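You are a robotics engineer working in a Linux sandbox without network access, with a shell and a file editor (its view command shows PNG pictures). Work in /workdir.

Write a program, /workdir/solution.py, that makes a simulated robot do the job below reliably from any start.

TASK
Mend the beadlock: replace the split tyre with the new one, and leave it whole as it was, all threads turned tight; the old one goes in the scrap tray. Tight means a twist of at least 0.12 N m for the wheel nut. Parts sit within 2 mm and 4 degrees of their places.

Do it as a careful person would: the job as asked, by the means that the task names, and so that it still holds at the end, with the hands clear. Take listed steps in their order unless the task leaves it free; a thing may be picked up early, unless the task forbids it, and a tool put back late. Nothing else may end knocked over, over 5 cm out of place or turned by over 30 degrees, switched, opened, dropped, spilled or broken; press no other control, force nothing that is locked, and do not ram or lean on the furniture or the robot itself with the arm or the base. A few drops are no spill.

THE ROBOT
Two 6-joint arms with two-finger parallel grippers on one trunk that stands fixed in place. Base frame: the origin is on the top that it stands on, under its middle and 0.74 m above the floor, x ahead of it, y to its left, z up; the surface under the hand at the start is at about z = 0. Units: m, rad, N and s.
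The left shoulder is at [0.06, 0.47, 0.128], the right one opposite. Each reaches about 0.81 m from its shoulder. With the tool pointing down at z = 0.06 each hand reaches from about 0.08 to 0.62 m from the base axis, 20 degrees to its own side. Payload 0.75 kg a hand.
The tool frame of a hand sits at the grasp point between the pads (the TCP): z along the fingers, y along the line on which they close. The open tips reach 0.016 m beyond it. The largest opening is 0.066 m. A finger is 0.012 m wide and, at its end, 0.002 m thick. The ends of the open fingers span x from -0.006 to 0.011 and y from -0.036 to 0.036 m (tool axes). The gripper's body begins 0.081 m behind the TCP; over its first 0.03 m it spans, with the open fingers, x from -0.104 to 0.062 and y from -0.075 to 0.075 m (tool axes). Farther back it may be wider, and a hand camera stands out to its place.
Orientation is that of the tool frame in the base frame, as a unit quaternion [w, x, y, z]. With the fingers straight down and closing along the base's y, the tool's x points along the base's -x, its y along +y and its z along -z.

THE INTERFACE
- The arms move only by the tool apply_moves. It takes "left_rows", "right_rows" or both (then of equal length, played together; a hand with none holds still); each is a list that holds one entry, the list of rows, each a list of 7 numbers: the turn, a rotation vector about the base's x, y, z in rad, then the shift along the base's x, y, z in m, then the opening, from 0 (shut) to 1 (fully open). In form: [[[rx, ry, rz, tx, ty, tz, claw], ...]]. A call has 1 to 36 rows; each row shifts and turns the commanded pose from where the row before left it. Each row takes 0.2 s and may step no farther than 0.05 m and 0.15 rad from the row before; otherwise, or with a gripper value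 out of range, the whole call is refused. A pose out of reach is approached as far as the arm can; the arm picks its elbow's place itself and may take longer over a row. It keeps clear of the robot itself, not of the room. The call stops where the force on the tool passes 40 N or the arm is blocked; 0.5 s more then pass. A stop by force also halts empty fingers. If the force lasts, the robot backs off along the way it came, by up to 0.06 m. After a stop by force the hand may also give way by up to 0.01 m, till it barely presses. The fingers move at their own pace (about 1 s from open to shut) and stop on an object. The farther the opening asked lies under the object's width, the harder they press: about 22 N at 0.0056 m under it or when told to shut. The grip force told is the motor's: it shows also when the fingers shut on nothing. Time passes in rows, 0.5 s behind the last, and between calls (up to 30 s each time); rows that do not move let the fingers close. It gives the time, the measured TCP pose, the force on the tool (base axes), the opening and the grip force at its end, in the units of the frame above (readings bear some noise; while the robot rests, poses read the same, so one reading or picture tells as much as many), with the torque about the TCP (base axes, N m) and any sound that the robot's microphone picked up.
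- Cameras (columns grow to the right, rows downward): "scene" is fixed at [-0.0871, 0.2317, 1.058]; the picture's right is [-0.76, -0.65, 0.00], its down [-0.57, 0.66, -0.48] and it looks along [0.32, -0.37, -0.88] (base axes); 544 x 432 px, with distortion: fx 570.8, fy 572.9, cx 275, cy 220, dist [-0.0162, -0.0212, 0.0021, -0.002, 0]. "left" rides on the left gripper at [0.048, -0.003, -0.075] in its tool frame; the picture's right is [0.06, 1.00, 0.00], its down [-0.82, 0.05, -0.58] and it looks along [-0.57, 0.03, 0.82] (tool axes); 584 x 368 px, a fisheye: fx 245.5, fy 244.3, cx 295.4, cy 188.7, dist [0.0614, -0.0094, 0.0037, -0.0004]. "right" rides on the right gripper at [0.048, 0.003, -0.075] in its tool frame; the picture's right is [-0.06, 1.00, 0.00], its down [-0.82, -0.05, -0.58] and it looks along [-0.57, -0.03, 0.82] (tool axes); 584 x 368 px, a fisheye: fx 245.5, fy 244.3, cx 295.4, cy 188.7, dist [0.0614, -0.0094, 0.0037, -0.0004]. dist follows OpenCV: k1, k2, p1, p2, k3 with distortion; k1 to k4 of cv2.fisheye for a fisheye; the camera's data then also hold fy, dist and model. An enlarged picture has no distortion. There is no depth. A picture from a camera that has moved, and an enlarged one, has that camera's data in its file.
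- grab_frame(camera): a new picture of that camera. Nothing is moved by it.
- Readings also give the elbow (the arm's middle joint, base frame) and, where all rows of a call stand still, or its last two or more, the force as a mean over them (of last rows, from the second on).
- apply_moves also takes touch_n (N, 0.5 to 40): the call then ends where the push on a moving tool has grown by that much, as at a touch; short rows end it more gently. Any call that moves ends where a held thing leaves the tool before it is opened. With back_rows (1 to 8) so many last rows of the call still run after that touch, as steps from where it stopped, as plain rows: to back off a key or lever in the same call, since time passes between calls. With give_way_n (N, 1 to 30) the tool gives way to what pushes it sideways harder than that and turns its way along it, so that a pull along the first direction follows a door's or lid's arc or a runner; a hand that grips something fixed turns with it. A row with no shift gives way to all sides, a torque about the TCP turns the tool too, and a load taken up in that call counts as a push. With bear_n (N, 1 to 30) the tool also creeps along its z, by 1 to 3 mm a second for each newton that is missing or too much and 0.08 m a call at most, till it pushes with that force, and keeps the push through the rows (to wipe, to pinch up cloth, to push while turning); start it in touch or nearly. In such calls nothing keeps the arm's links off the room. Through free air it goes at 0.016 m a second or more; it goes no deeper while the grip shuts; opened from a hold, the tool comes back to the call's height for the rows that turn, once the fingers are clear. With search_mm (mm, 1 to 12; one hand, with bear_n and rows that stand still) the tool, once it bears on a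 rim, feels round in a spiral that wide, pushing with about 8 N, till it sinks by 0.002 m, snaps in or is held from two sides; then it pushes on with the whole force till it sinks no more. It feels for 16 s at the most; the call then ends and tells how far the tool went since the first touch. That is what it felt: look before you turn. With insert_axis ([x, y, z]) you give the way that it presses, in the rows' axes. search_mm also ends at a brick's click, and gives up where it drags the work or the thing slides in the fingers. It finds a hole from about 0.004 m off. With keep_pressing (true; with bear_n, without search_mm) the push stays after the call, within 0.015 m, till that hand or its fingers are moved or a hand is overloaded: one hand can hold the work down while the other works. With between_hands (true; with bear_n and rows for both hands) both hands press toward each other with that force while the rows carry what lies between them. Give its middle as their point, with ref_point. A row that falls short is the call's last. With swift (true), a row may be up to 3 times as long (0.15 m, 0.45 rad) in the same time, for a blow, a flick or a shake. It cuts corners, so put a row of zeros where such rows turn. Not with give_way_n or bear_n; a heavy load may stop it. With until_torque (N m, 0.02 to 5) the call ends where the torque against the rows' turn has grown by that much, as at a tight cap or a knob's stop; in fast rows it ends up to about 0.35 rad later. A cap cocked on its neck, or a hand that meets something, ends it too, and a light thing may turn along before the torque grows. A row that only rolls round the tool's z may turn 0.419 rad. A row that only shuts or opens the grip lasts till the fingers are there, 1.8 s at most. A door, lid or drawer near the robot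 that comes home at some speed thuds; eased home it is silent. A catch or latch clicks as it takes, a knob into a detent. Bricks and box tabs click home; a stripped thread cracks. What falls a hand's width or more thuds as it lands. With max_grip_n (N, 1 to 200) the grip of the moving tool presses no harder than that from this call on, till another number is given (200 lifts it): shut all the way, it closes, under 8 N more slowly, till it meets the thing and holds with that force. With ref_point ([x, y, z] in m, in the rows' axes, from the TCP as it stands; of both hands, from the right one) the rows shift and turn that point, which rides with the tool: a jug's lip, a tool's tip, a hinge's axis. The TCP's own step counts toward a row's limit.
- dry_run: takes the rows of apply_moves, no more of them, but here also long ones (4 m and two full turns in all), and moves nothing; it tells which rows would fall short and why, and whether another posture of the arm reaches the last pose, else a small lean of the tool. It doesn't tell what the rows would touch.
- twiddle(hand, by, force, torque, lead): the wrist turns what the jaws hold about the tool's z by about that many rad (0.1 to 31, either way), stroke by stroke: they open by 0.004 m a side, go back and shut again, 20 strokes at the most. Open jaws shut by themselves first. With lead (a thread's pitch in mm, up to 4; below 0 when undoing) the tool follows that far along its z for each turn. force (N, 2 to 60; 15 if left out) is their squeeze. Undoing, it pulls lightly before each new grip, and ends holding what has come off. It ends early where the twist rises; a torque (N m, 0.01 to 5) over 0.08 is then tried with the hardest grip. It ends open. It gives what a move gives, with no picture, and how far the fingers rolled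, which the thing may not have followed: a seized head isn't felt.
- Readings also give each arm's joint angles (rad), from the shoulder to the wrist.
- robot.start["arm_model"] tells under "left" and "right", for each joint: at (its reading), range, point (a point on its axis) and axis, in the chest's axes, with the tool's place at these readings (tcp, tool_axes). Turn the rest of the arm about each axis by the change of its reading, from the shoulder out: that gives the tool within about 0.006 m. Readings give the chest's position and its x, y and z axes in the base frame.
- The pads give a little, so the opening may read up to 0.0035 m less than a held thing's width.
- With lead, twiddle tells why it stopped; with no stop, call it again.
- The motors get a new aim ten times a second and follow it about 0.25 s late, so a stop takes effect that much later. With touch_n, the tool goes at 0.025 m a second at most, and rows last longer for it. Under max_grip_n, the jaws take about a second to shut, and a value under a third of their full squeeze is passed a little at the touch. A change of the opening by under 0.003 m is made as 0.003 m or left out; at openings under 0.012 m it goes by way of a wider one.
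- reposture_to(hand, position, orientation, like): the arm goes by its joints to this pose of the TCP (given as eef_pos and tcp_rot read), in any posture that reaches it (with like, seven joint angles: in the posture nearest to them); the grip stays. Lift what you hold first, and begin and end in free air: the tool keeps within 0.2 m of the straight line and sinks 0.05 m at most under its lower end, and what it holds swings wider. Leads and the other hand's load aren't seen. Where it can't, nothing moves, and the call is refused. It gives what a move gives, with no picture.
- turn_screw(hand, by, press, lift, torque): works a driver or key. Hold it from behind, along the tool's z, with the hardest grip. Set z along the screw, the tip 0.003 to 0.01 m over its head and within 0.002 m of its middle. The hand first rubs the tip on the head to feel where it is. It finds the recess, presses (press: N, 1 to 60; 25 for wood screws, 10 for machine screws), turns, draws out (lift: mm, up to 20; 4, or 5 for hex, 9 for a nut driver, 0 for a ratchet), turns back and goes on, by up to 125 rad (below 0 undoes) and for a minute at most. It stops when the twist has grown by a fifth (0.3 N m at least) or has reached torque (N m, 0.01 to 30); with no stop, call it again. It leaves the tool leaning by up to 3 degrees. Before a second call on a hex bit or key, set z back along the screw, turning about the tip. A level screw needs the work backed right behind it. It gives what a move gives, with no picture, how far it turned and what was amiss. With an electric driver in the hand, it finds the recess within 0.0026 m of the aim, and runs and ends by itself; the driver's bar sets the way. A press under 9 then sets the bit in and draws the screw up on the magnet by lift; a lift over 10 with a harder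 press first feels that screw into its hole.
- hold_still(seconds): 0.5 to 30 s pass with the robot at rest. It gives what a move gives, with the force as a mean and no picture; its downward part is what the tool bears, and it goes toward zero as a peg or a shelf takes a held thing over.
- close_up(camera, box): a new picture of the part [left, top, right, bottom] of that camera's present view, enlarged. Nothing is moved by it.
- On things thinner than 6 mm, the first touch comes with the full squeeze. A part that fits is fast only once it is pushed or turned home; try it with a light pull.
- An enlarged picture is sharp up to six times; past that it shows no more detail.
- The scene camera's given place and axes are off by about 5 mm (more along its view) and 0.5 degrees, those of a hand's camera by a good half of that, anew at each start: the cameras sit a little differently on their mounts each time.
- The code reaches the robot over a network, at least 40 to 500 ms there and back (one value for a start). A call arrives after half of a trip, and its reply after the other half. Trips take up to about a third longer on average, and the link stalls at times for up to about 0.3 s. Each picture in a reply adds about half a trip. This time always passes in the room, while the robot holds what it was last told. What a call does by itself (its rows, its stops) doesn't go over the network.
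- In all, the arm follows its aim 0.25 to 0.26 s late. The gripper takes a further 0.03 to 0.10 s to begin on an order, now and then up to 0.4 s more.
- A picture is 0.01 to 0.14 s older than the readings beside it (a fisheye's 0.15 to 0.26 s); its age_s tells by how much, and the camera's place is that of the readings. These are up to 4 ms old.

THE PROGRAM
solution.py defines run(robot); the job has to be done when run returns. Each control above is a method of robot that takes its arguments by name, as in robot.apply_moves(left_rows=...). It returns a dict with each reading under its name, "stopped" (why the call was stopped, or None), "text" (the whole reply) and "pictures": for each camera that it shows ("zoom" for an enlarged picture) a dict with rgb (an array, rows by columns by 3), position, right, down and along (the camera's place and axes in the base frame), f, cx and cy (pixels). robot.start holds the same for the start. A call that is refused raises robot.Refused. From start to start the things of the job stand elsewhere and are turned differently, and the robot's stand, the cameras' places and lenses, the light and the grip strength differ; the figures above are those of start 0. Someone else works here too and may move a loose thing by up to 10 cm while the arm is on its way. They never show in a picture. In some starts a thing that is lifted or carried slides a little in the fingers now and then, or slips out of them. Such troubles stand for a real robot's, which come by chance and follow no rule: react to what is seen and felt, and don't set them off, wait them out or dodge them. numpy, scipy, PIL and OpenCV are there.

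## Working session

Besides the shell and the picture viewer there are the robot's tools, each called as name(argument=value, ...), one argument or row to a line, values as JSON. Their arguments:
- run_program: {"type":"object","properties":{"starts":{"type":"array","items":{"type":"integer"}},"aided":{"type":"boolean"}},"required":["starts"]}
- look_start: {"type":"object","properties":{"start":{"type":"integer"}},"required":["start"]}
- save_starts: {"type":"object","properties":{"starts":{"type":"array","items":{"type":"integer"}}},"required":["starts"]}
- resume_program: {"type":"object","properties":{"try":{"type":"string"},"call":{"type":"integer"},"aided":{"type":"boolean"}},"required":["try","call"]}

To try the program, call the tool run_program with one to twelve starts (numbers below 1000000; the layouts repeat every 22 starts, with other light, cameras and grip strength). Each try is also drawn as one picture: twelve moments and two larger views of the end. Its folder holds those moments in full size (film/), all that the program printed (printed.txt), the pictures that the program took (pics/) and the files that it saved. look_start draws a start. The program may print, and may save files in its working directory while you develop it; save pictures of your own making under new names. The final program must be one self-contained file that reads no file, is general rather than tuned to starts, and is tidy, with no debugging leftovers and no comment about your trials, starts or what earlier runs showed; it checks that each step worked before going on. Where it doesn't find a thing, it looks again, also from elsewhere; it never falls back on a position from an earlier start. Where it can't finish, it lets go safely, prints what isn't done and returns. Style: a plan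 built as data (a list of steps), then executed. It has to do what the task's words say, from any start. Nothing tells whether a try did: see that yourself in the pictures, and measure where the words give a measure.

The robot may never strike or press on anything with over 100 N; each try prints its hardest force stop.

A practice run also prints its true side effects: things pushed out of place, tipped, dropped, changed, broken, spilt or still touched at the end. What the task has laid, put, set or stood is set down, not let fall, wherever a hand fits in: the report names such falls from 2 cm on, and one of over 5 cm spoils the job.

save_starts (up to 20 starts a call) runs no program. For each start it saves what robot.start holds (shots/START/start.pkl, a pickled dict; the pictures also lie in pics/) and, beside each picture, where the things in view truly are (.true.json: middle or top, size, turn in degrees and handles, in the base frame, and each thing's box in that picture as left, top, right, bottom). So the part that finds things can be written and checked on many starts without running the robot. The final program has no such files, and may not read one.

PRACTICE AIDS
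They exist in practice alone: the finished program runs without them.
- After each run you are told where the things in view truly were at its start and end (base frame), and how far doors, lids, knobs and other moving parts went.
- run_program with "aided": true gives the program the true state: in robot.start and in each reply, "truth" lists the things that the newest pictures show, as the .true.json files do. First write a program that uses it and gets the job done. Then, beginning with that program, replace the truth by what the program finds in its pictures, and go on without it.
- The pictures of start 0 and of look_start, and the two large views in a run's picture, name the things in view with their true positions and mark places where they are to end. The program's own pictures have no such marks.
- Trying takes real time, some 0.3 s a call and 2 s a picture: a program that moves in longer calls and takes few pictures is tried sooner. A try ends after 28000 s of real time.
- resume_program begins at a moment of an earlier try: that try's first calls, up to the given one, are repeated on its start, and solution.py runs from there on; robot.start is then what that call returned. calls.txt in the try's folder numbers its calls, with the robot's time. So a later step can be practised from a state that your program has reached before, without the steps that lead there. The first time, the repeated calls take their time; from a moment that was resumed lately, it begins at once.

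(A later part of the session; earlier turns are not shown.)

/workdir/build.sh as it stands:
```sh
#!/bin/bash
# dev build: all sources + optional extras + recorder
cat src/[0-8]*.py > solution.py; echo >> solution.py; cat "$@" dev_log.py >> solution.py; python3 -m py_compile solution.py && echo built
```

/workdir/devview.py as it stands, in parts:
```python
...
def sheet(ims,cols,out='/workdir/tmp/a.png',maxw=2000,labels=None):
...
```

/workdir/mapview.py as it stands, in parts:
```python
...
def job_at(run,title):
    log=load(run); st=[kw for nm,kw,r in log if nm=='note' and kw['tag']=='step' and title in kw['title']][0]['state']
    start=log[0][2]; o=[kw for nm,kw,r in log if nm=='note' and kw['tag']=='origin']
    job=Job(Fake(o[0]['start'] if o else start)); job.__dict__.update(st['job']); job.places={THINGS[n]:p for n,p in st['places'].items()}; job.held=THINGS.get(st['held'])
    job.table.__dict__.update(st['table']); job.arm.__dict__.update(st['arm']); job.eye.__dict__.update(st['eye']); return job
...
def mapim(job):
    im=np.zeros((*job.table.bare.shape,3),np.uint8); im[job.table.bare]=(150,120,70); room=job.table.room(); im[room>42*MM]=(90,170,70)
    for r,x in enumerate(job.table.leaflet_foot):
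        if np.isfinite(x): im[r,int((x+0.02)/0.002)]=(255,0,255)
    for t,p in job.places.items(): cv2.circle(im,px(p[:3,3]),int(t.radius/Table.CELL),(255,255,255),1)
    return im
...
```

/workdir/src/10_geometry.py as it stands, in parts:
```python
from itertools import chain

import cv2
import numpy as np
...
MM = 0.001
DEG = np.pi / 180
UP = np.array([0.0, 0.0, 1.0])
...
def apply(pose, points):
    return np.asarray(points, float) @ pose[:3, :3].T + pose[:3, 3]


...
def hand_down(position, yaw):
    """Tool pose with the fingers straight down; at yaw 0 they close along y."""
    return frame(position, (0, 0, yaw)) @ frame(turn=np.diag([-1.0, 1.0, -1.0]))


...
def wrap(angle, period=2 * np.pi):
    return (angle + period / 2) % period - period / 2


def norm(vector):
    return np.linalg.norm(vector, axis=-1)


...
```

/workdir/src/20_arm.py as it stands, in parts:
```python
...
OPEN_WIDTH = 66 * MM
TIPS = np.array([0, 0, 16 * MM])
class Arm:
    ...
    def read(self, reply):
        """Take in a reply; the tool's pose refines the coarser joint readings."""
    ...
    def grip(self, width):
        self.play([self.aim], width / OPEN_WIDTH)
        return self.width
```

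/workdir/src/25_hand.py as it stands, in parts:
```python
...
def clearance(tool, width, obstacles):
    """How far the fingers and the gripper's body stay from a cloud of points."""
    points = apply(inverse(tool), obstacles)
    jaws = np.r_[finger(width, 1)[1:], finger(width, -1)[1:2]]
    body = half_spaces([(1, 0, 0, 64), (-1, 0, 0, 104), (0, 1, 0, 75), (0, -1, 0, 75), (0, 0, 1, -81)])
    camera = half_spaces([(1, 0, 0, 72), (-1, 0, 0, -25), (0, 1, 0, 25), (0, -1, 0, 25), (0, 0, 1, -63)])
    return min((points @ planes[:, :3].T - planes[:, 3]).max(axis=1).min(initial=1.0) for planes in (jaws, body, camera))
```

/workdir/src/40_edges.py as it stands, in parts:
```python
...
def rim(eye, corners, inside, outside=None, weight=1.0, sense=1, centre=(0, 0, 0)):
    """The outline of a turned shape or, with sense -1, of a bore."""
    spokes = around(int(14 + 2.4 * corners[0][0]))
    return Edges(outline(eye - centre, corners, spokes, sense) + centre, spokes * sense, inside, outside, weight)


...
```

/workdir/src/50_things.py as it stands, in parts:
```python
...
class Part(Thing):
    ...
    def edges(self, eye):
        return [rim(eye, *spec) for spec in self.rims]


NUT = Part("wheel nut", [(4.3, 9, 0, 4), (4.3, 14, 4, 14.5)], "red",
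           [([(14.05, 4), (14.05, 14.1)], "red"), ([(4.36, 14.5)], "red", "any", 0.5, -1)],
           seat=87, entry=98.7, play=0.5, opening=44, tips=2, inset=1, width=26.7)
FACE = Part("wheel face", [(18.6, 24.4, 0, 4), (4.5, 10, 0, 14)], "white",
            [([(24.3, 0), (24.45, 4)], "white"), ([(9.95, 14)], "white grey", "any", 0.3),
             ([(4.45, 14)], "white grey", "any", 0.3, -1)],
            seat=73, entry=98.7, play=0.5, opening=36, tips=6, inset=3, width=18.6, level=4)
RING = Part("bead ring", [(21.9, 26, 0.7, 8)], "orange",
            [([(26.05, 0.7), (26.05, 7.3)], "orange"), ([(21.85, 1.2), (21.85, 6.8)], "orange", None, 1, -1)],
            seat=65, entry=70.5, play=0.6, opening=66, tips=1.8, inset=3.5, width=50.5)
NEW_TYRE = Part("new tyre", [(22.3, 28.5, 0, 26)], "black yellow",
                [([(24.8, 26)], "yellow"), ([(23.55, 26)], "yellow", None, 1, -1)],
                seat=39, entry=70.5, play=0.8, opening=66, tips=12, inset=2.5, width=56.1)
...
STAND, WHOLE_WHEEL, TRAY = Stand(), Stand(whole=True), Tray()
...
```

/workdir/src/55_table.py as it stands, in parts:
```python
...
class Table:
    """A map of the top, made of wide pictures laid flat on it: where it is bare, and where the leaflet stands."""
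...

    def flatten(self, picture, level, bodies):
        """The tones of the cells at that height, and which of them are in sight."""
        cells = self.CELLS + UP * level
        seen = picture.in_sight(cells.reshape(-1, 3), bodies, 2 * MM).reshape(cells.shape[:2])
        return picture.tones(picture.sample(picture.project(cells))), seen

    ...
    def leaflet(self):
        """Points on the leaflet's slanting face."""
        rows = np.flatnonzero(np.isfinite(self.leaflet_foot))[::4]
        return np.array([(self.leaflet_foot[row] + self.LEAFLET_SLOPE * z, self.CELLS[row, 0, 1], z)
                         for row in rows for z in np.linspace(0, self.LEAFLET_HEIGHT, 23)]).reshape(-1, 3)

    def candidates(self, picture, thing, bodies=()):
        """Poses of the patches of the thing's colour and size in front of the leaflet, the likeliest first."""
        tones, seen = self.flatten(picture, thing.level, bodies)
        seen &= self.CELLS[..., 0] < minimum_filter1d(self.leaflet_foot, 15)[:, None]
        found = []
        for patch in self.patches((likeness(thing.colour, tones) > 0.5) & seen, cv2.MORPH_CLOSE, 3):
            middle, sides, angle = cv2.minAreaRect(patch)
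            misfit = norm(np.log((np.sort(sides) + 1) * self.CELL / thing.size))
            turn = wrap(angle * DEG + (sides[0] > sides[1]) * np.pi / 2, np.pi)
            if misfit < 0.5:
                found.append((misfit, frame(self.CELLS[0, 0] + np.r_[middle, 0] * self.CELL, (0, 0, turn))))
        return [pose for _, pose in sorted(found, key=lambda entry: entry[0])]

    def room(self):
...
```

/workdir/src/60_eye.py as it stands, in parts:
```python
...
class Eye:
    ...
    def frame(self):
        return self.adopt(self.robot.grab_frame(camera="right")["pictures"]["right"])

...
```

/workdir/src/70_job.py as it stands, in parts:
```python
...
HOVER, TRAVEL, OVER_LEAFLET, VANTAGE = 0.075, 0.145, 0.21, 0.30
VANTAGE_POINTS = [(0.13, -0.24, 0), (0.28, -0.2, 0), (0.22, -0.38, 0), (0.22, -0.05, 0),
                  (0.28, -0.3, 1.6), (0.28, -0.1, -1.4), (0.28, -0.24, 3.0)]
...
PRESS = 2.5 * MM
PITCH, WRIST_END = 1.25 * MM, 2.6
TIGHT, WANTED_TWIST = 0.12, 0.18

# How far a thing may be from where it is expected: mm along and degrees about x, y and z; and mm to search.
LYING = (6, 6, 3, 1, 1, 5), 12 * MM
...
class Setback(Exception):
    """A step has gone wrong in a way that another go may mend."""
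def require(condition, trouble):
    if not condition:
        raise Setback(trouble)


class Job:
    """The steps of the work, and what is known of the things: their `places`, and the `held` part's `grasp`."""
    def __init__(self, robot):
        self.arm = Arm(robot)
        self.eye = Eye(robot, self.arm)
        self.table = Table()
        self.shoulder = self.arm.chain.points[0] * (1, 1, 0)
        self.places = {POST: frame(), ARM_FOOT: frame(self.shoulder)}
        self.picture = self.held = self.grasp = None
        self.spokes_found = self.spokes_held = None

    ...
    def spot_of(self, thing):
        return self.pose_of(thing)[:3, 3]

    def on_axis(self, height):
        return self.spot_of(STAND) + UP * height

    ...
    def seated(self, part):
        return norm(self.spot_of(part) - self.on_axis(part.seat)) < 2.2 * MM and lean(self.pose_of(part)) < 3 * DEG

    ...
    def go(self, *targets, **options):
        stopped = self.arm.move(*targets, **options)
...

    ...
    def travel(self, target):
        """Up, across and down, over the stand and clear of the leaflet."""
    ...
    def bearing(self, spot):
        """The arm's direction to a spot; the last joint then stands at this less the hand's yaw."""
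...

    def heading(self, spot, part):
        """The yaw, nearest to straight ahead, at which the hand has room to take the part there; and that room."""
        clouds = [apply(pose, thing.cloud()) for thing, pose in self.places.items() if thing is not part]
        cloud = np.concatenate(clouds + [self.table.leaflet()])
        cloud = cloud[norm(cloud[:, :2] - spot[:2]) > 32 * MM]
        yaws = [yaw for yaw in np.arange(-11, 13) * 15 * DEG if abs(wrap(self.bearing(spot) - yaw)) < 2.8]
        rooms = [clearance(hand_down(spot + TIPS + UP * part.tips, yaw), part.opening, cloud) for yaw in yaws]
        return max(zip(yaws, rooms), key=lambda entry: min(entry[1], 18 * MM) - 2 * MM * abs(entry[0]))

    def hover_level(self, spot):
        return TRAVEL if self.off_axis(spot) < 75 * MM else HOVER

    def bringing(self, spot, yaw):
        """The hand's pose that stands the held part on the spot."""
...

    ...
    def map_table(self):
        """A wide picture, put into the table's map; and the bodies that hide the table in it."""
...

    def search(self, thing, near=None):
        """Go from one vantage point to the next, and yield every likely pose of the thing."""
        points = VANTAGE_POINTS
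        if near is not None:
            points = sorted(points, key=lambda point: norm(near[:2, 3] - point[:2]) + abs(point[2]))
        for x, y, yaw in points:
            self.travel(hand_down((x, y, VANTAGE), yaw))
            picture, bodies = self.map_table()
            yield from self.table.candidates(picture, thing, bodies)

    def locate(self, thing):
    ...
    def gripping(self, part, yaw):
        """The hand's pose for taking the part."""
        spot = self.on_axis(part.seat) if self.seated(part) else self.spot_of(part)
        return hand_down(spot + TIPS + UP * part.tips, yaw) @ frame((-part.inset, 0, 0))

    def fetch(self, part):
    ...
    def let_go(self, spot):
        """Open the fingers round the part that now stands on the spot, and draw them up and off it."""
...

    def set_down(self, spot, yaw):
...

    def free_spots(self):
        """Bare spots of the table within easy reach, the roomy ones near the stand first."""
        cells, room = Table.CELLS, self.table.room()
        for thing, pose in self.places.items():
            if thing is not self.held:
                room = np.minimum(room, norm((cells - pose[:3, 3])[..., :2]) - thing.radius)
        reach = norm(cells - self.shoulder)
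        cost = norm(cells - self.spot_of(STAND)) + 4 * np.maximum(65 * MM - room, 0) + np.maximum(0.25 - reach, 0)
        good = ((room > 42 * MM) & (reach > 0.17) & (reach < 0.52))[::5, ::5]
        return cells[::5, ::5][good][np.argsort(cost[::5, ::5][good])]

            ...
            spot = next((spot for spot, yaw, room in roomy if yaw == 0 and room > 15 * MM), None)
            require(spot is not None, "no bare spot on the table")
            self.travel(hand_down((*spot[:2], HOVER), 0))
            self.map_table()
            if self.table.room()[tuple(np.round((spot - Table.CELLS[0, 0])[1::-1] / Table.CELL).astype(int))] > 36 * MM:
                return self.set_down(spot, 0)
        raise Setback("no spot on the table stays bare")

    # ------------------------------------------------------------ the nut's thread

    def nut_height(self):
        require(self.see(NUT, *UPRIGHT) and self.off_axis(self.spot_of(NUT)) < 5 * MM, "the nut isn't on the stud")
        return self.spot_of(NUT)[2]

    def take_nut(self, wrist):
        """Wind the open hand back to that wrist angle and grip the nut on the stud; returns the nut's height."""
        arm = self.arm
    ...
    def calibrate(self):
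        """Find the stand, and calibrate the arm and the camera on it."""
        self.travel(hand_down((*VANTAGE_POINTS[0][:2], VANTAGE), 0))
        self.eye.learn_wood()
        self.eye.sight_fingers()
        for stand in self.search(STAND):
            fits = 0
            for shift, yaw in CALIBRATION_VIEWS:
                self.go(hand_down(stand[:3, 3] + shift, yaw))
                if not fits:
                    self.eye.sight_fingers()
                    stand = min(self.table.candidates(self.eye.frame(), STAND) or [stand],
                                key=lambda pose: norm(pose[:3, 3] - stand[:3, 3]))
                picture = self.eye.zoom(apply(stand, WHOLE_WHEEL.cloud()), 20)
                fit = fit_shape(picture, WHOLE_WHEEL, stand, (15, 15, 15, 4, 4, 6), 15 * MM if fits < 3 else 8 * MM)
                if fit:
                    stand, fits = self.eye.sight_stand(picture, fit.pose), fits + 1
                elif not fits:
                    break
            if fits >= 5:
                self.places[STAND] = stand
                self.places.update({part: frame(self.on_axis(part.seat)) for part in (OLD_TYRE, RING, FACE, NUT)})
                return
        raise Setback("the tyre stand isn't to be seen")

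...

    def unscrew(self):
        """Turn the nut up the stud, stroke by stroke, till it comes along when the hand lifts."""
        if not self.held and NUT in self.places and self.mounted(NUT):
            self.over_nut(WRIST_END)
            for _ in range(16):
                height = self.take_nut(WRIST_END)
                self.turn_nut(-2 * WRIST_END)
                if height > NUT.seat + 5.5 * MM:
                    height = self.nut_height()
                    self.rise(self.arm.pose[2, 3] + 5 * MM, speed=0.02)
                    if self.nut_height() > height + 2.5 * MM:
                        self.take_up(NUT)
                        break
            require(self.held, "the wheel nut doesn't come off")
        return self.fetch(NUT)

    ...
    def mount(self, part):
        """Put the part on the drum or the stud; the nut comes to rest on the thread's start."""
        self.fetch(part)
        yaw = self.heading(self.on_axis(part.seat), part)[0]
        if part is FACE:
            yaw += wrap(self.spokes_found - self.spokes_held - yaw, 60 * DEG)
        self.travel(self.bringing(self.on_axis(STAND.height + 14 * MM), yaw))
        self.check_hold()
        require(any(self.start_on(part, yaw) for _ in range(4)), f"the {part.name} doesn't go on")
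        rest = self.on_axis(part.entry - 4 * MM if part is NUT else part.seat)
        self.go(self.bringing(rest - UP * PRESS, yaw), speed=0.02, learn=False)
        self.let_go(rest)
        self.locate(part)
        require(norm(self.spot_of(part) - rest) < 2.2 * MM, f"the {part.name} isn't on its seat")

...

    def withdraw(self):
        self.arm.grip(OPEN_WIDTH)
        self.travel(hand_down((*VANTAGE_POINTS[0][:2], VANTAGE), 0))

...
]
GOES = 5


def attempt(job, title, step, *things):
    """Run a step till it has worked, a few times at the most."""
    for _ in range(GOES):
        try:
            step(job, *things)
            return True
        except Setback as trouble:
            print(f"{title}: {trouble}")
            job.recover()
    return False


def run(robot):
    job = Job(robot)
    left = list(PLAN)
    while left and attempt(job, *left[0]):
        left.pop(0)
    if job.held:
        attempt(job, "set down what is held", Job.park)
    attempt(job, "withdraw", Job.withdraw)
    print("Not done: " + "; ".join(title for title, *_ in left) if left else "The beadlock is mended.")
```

```bash
cd /workdir; rm -f q.py; python3 - <<'E'
import re
s=open('src/70_job.py').read()
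old=s[s.index('    def heading(self'):s.index('    def hover_level')]
new='''    def obstacles(self, part):
        """Points on all that the hand has to keep off while it handles the part."""
        clouds = [apply(pose, thing.cloud()) for thing, pose in self.places.items() if thing is not part]
        return np.concatenate(clouds + [self.table.leaflet()])

    def heading(self, spot, part):
        """The yaw, nearest to straight ahead, at which the hand has room to take the part there; and that room."""
        cloud = self.obstacles(part)
        cloud = cloud[norm(cloud[:, :2] - spot[:2]) > 32 * MM]
        yaws = [yaw for yaw in np.arange(-11, 13) * 15 * DEG if abs(wrap(self.bearing(spot) - yaw)) < 2.8]
        rooms = [clearance(part.grasping(spot, yaw), part.opening, cloud) for yaw in yaws]
        return max(zip(yaws, rooms), key=lambda entry: min(entry[1], 14 * MM) - 2 * MM * abs(entry[0]))

'''
s=s.replace(old,new)
old=s[s.index('    def free_spots(self'):s.index("    # ------------------------------------------------------------ the nut's thread")]
new='''    def free_spot(self):
        """A bare spot for the held part: roomy for it and for the hand, within easy reach and near the stand."""
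        part, cloud = self.held, self.obstacles(self.held)
        spots, room = Table.CELLS[::5, ::5].reshape(-1, 3), self.table.room()[::5, ::5].ravel()
        for thing, pose in self.places.items():
            if thing is not part:
                room = np.minimum(room, norm(spots[:, :2] - pose[:2, 3]) - thing.radius)
        reach = norm(spots - self.shoulder)
        cost = norm(spots - self.spot_of(STAND)) + 4 * np.maximum(65 * MM - room, 0) + 2 * np.maximum(0.22 - reach, 0)
        cost[(room < part.radius + 12 * MM) | (reach > 0.56)] = np.inf
        for index in np.flatnonzero(np.isfinite(cost)):
            gap = clearance(part.grasping(spots[index], 0), part.opening, cloud)
            cost[index] += 12 * max(28 * MM - gap, 0) if gap > 8 * MM else np.inf
        require(np.isfinite(cost).any(), "no bare spot on the table")
        return spots[cost.argmin()]

    def park(self):
        """Stand the held part on a spot of the table that is still bare when the hand gets there."""
        for _ in range(4):
            spot = self.free_spot()
            self.travel(hand_down((*spot[:2], HOVER), 0))
            self.map_table()
            if self.table.room()[Table.cell_at(spot)] > self.held.radius + 8 * MM:
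                return self.set_down(spot, 0)
        raise Setback("no spot on the table stays bare")

'''
s=s.replace(old,new)
s=s.replace('''        spot = self.on_axis(part.seat) if self.seated(part) else self.spot_of(part)
        return hand_down(spot + TIPS + UP * part.tips, yaw) @ frame((-part.inset, 0, 0))
''','''        return part.grasping(self.on_axis(part.seat) if self.seated(part) else self.spot_of(part), yaw)
''')
open('src/70_job.py','w').write(s)
s=open('src/50_things.py').read()
s=s.replace('''        return [rim(eye, *spec) for spec in self.rims]
''','''        return [rim(eye, *spec) for spec in self.rims]

    def grasping(self, spot, yaw):
        """The hand's pose for taking the part that stands on the spot."""
        return hand_down(spot + TIPS + UP * self.tips, yaw) @ frame((-self.inset, 0, 0))
''')
open('src/50_things.py','w').write(s)
s=open('src/55_table.py').read()
s=s.replace('''    def flatten(self''','''    @classmethod
    def cell_at(cls, spot):
        return tuple(np.round((spot - cls.CELLS[0, 0])[1::-1] / cls.CELL).astype(int))

    def flatten(self''')
open('src/55_table.py','w').write(s)
E
cat > q.py <<'E'
from mapview import *
import time
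ims=[]
runs=['022_start18','022_start20','022_start14','022_start12','022_start4','022_start1']
for run in runs:
    job=job_at(run,'set the nut aside')
    for part in (NUT,FACE,RING):
        job.held=part; job.grasp=frame(); t=time.time(); spot=job.free_spot(); job.held=None; job.places[part]=frame(spot)
        print(run,part.name,spot,job.heading(spot,part),job.table.room()[Table.cell_at(spot)],'%.2f'%(time.time()-t))
    ims.append(cv2.resize(mapim(job)[::-1],None,fx=1.2,fy=1.2))
sheet(ims,6,labels=runs)
E
python3 q.py
```

```text
022_start18 wheel nut [0.26 0.03 0.  ] (np.float64(0.0), np.float64(0.0350000000000001)) 0.07073179 0.43
022_start18 wheel face [ 0.2  -0.36  0.  ] (np.float64(0.0), np.float64(0.01868181818181818)) 0.062000003 0.27
022_start18 bead ring [ 0.25 -0.13  0.  ] (np.float64(0.0), np.float64(0.014481818181818179)) 0.045181397 0.22
022_start20 wheel nut [ 0.26 -0.03  0.  ] (np.float64(0.0), np.float64(0.03345181818181811)) 0.09347599 0.50
022_start20 wheel face [ 0.25 -0.14  0.  ] (np.float64(0.0), np.float64(0.02586045454545441)) 0.044000003 0.34
022_start20 bead ring [0.2  0.04 0.  ] (np.float64(0.0), np.float64(0.030026116981075893)) 0.062393803 0.29
022_start14 wheel nut [ 0.23 -0.43  0.  ] (np.float64(0.0), np.float64(0.029219706874242926)) 0.0663938 0.47
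022_start14 wheel face [ 0.27 -0.5   0.  ] (np.float64(0.0), np.float64(0.02904162286362667)) 0.062000003 0.26
022_start14 bead ring [ 0.34 -0.52  0.  ] (np.float64(0.0), np.float64(0.029734142380700657)) 0.042000003 0.20
022_start12 wheel nut [ 0.23 -0.33  0.  ] (np.float64(0.0), np.float64(0.025999999999999995)) 0.066 0.51
022_start12 wheel face [ 0.1 -0.2  0. ] (np.float64(0.0), np.float64(0.029999999999999992)) 0.066 0.32
022_start12 bead ring [ 0.16 -0.31  0.  ] (np.float64(0.0), np.float64(0.02530428138868651)) 0.06879379 0.27
022_start4 wheel nut [ 0.15 -0.19  0.  ] (np.float64(0.0), np.float64(0.02812738260751522)) 0.068787605 0.49
022_start4 wheel face [ 0.24 -0.48  0.  ] (np.float64(0.0), np.float64(0.029999999999999992)) 0.06715039 0.28
022_start4 bead ring [ 0.14 -0.1   0.  ] (np.float64(0.0), np.float64(0.03083408819028756)) 0.0911814 0.22
022_start1 wheel nut [ 0.29 -0.33  0.  ] (np.float64(0.0), np.float64(0.03270130070205947)) 0.0747876 0.81
022_start1 wheel face [ 0.15 -0.2   0.  ] (np.float64(0.0), np.float64(0.02799100343944791)) 0.1 0.62
022_start1 bead ring [ 0.37 -0.31  0.  ] (np.float64(0.0), np.float64(0.028299999999999992)) 0.074350394 0.55
```

View /workdir/tmp/a.png

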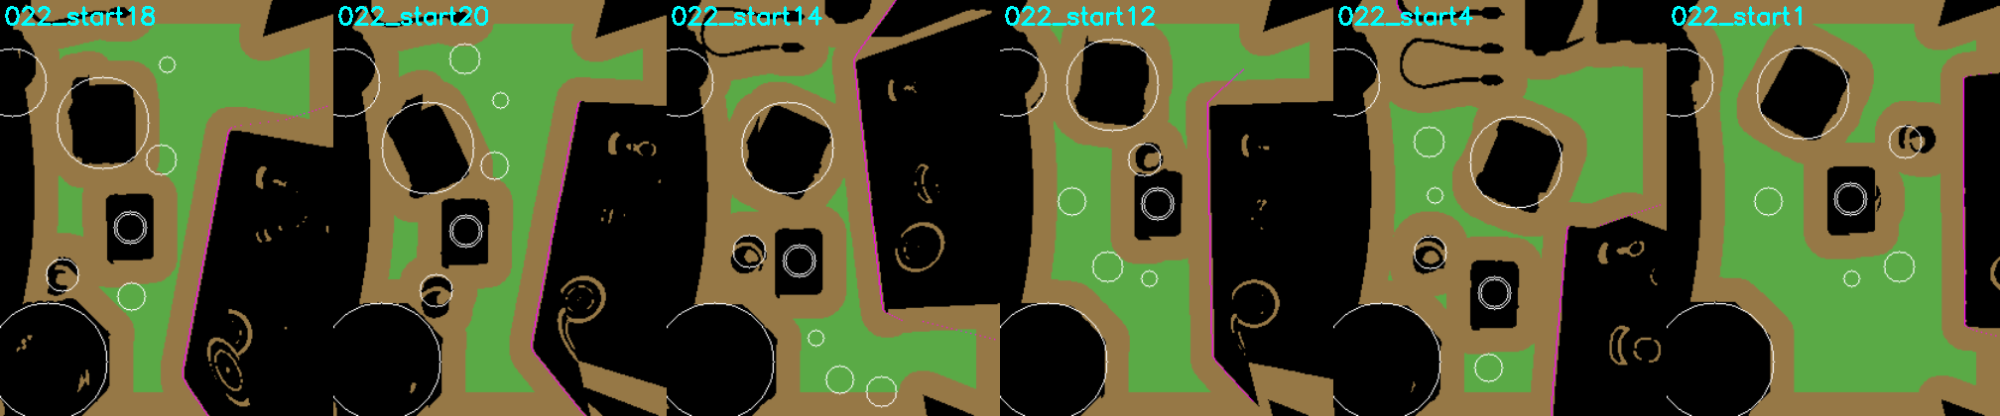

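```bash
cd /workdir; python3 - <<'E'
s=open('src/55_table.py').read()
s=s.replace('''        """Poses of the patches of the thing's colour and size in front of the leaflet, the likeliest first."""''',
'''        """The patches of the thing's colour and size in front of the leaflet, as (doubt, pose), the likeliest first."""''')
s=s.replace('''            if misfit < 0.5:
                found.append((misfit, frame(self.CELLS[0, 0] + np.r_[middle, 0] * self.CELL, (0, 0, turn))))
        return [pose for _, pose in sorted(found, key=lambda entry: entry[0])]
''','''            spot = self.CELLS[0, 0] + np.r_[middle, 0] * self.CELL
            if misfit < 0.5:
                found.append((misfit + norm(spot[:2] - picture.pose[:2, 3]), frame(spot, (0, 0, turn))))
        return sorted(found, key=itemgetter(0))
''')
open('src/55_table.py','w').write(s)
s=open('src/10_geometry.py').read()
s=s.replace('from itertools import chain\n','from itertools import chain\nfrom operator import itemgetter\n')
open('src/10_geometry.py','w').write(s)
s=open('src/70_job.py').read()
s=s.replace('''            yield from self.table.candidates(picture, thing, bodies)
''','''            yield from (pose for _, pose in self.table.candidates(picture, thing, bodies))
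''')
s=s.replace('''                    stand = min(self.table.candidates(self.eye.frame(), STAND) or [stand],
                                key=lambda pose: norm(pose[:3, 3] - stand[:3, 3]))
''','''                    stand = next((pose for _, pose in self.table.candidates(self.eye.frame(), STAND)), stand)
''')
old=s[s.index('        self.table = Table()\n        for count'):s.index('    def unscrew')]
new='''        self.table, found = Table(), {NEW_TYRE: [], TRAY: []}
        for count, (x, y, yaw) in enumerate(VANTAGE_POINTS):
            if count < 4 or not all(found.values()):
                self.travel(hand_down((x, y, VANTAGE), yaw))
                picture, bodies = self.map_table()
                for thing in found:
                    found[thing] += self.table.candidates(picture, thing, bodies)
        for thing in found:
            require(found[thing], f"the {thing.name} isn't to be seen")
            self.places[thing] = min(found[thing], key=itemgetter(0))[1]

'''
s=s.replace(old,new)
s=s.replace('''yaw += wrap(self.spokes_found - self.spokes_held - yaw, 60 * DEG)''','''yaw += wrap(self.spokes_found + FACE_DRAG - self.spokes_held - yaw, 60 * DEG)''')
s=s.replace('''TIGHT, WANTED_TWIST = 0.12, 0.18
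''','''TIGHT, WANTED_TWIST = 0.12, 0.18
FACE_DRAG = 3.5 * DEG  # the nut takes the face round this far as it tightens
''')
s=s.replace('''    def withdraw(self):
        self.arm.grip(OPEN_WIDTH)
''','''    def put_away(self):
        """Stand what is still held on the table, without looking at it."""
        if self.held:
            spot = self.free_spot()
            self.travel(hand_down((*spot[:2], HOVER), 0))
            self.go(self.bringing(spot - UP * PRESS, 0), speed=0.03, learn=False)
            self.let_go(spot)

    def withdraw(self):
''')
s=s.replace('''        except Setback as trouble:''','''        except (Setback, job.arm.robot.Refused) as trouble:''')
s=s.replace('''    if job.held:
        attempt(job, "set down what is held", Job.park)
    attempt(job, "withdraw", Job.withdraw)
''','''    for step in CLOSING:
        attempt(job, *step)
''')
s=s.replace('''GOES = 5
''','''CLOSING = [
    ("put away what is held", Job.put_away),
    ("take the hand clear", Job.withdraw),
]
GOES = 5
''')
open('src/70_job.py','w').write(s)
E
./build.sh
```

```text
built
```

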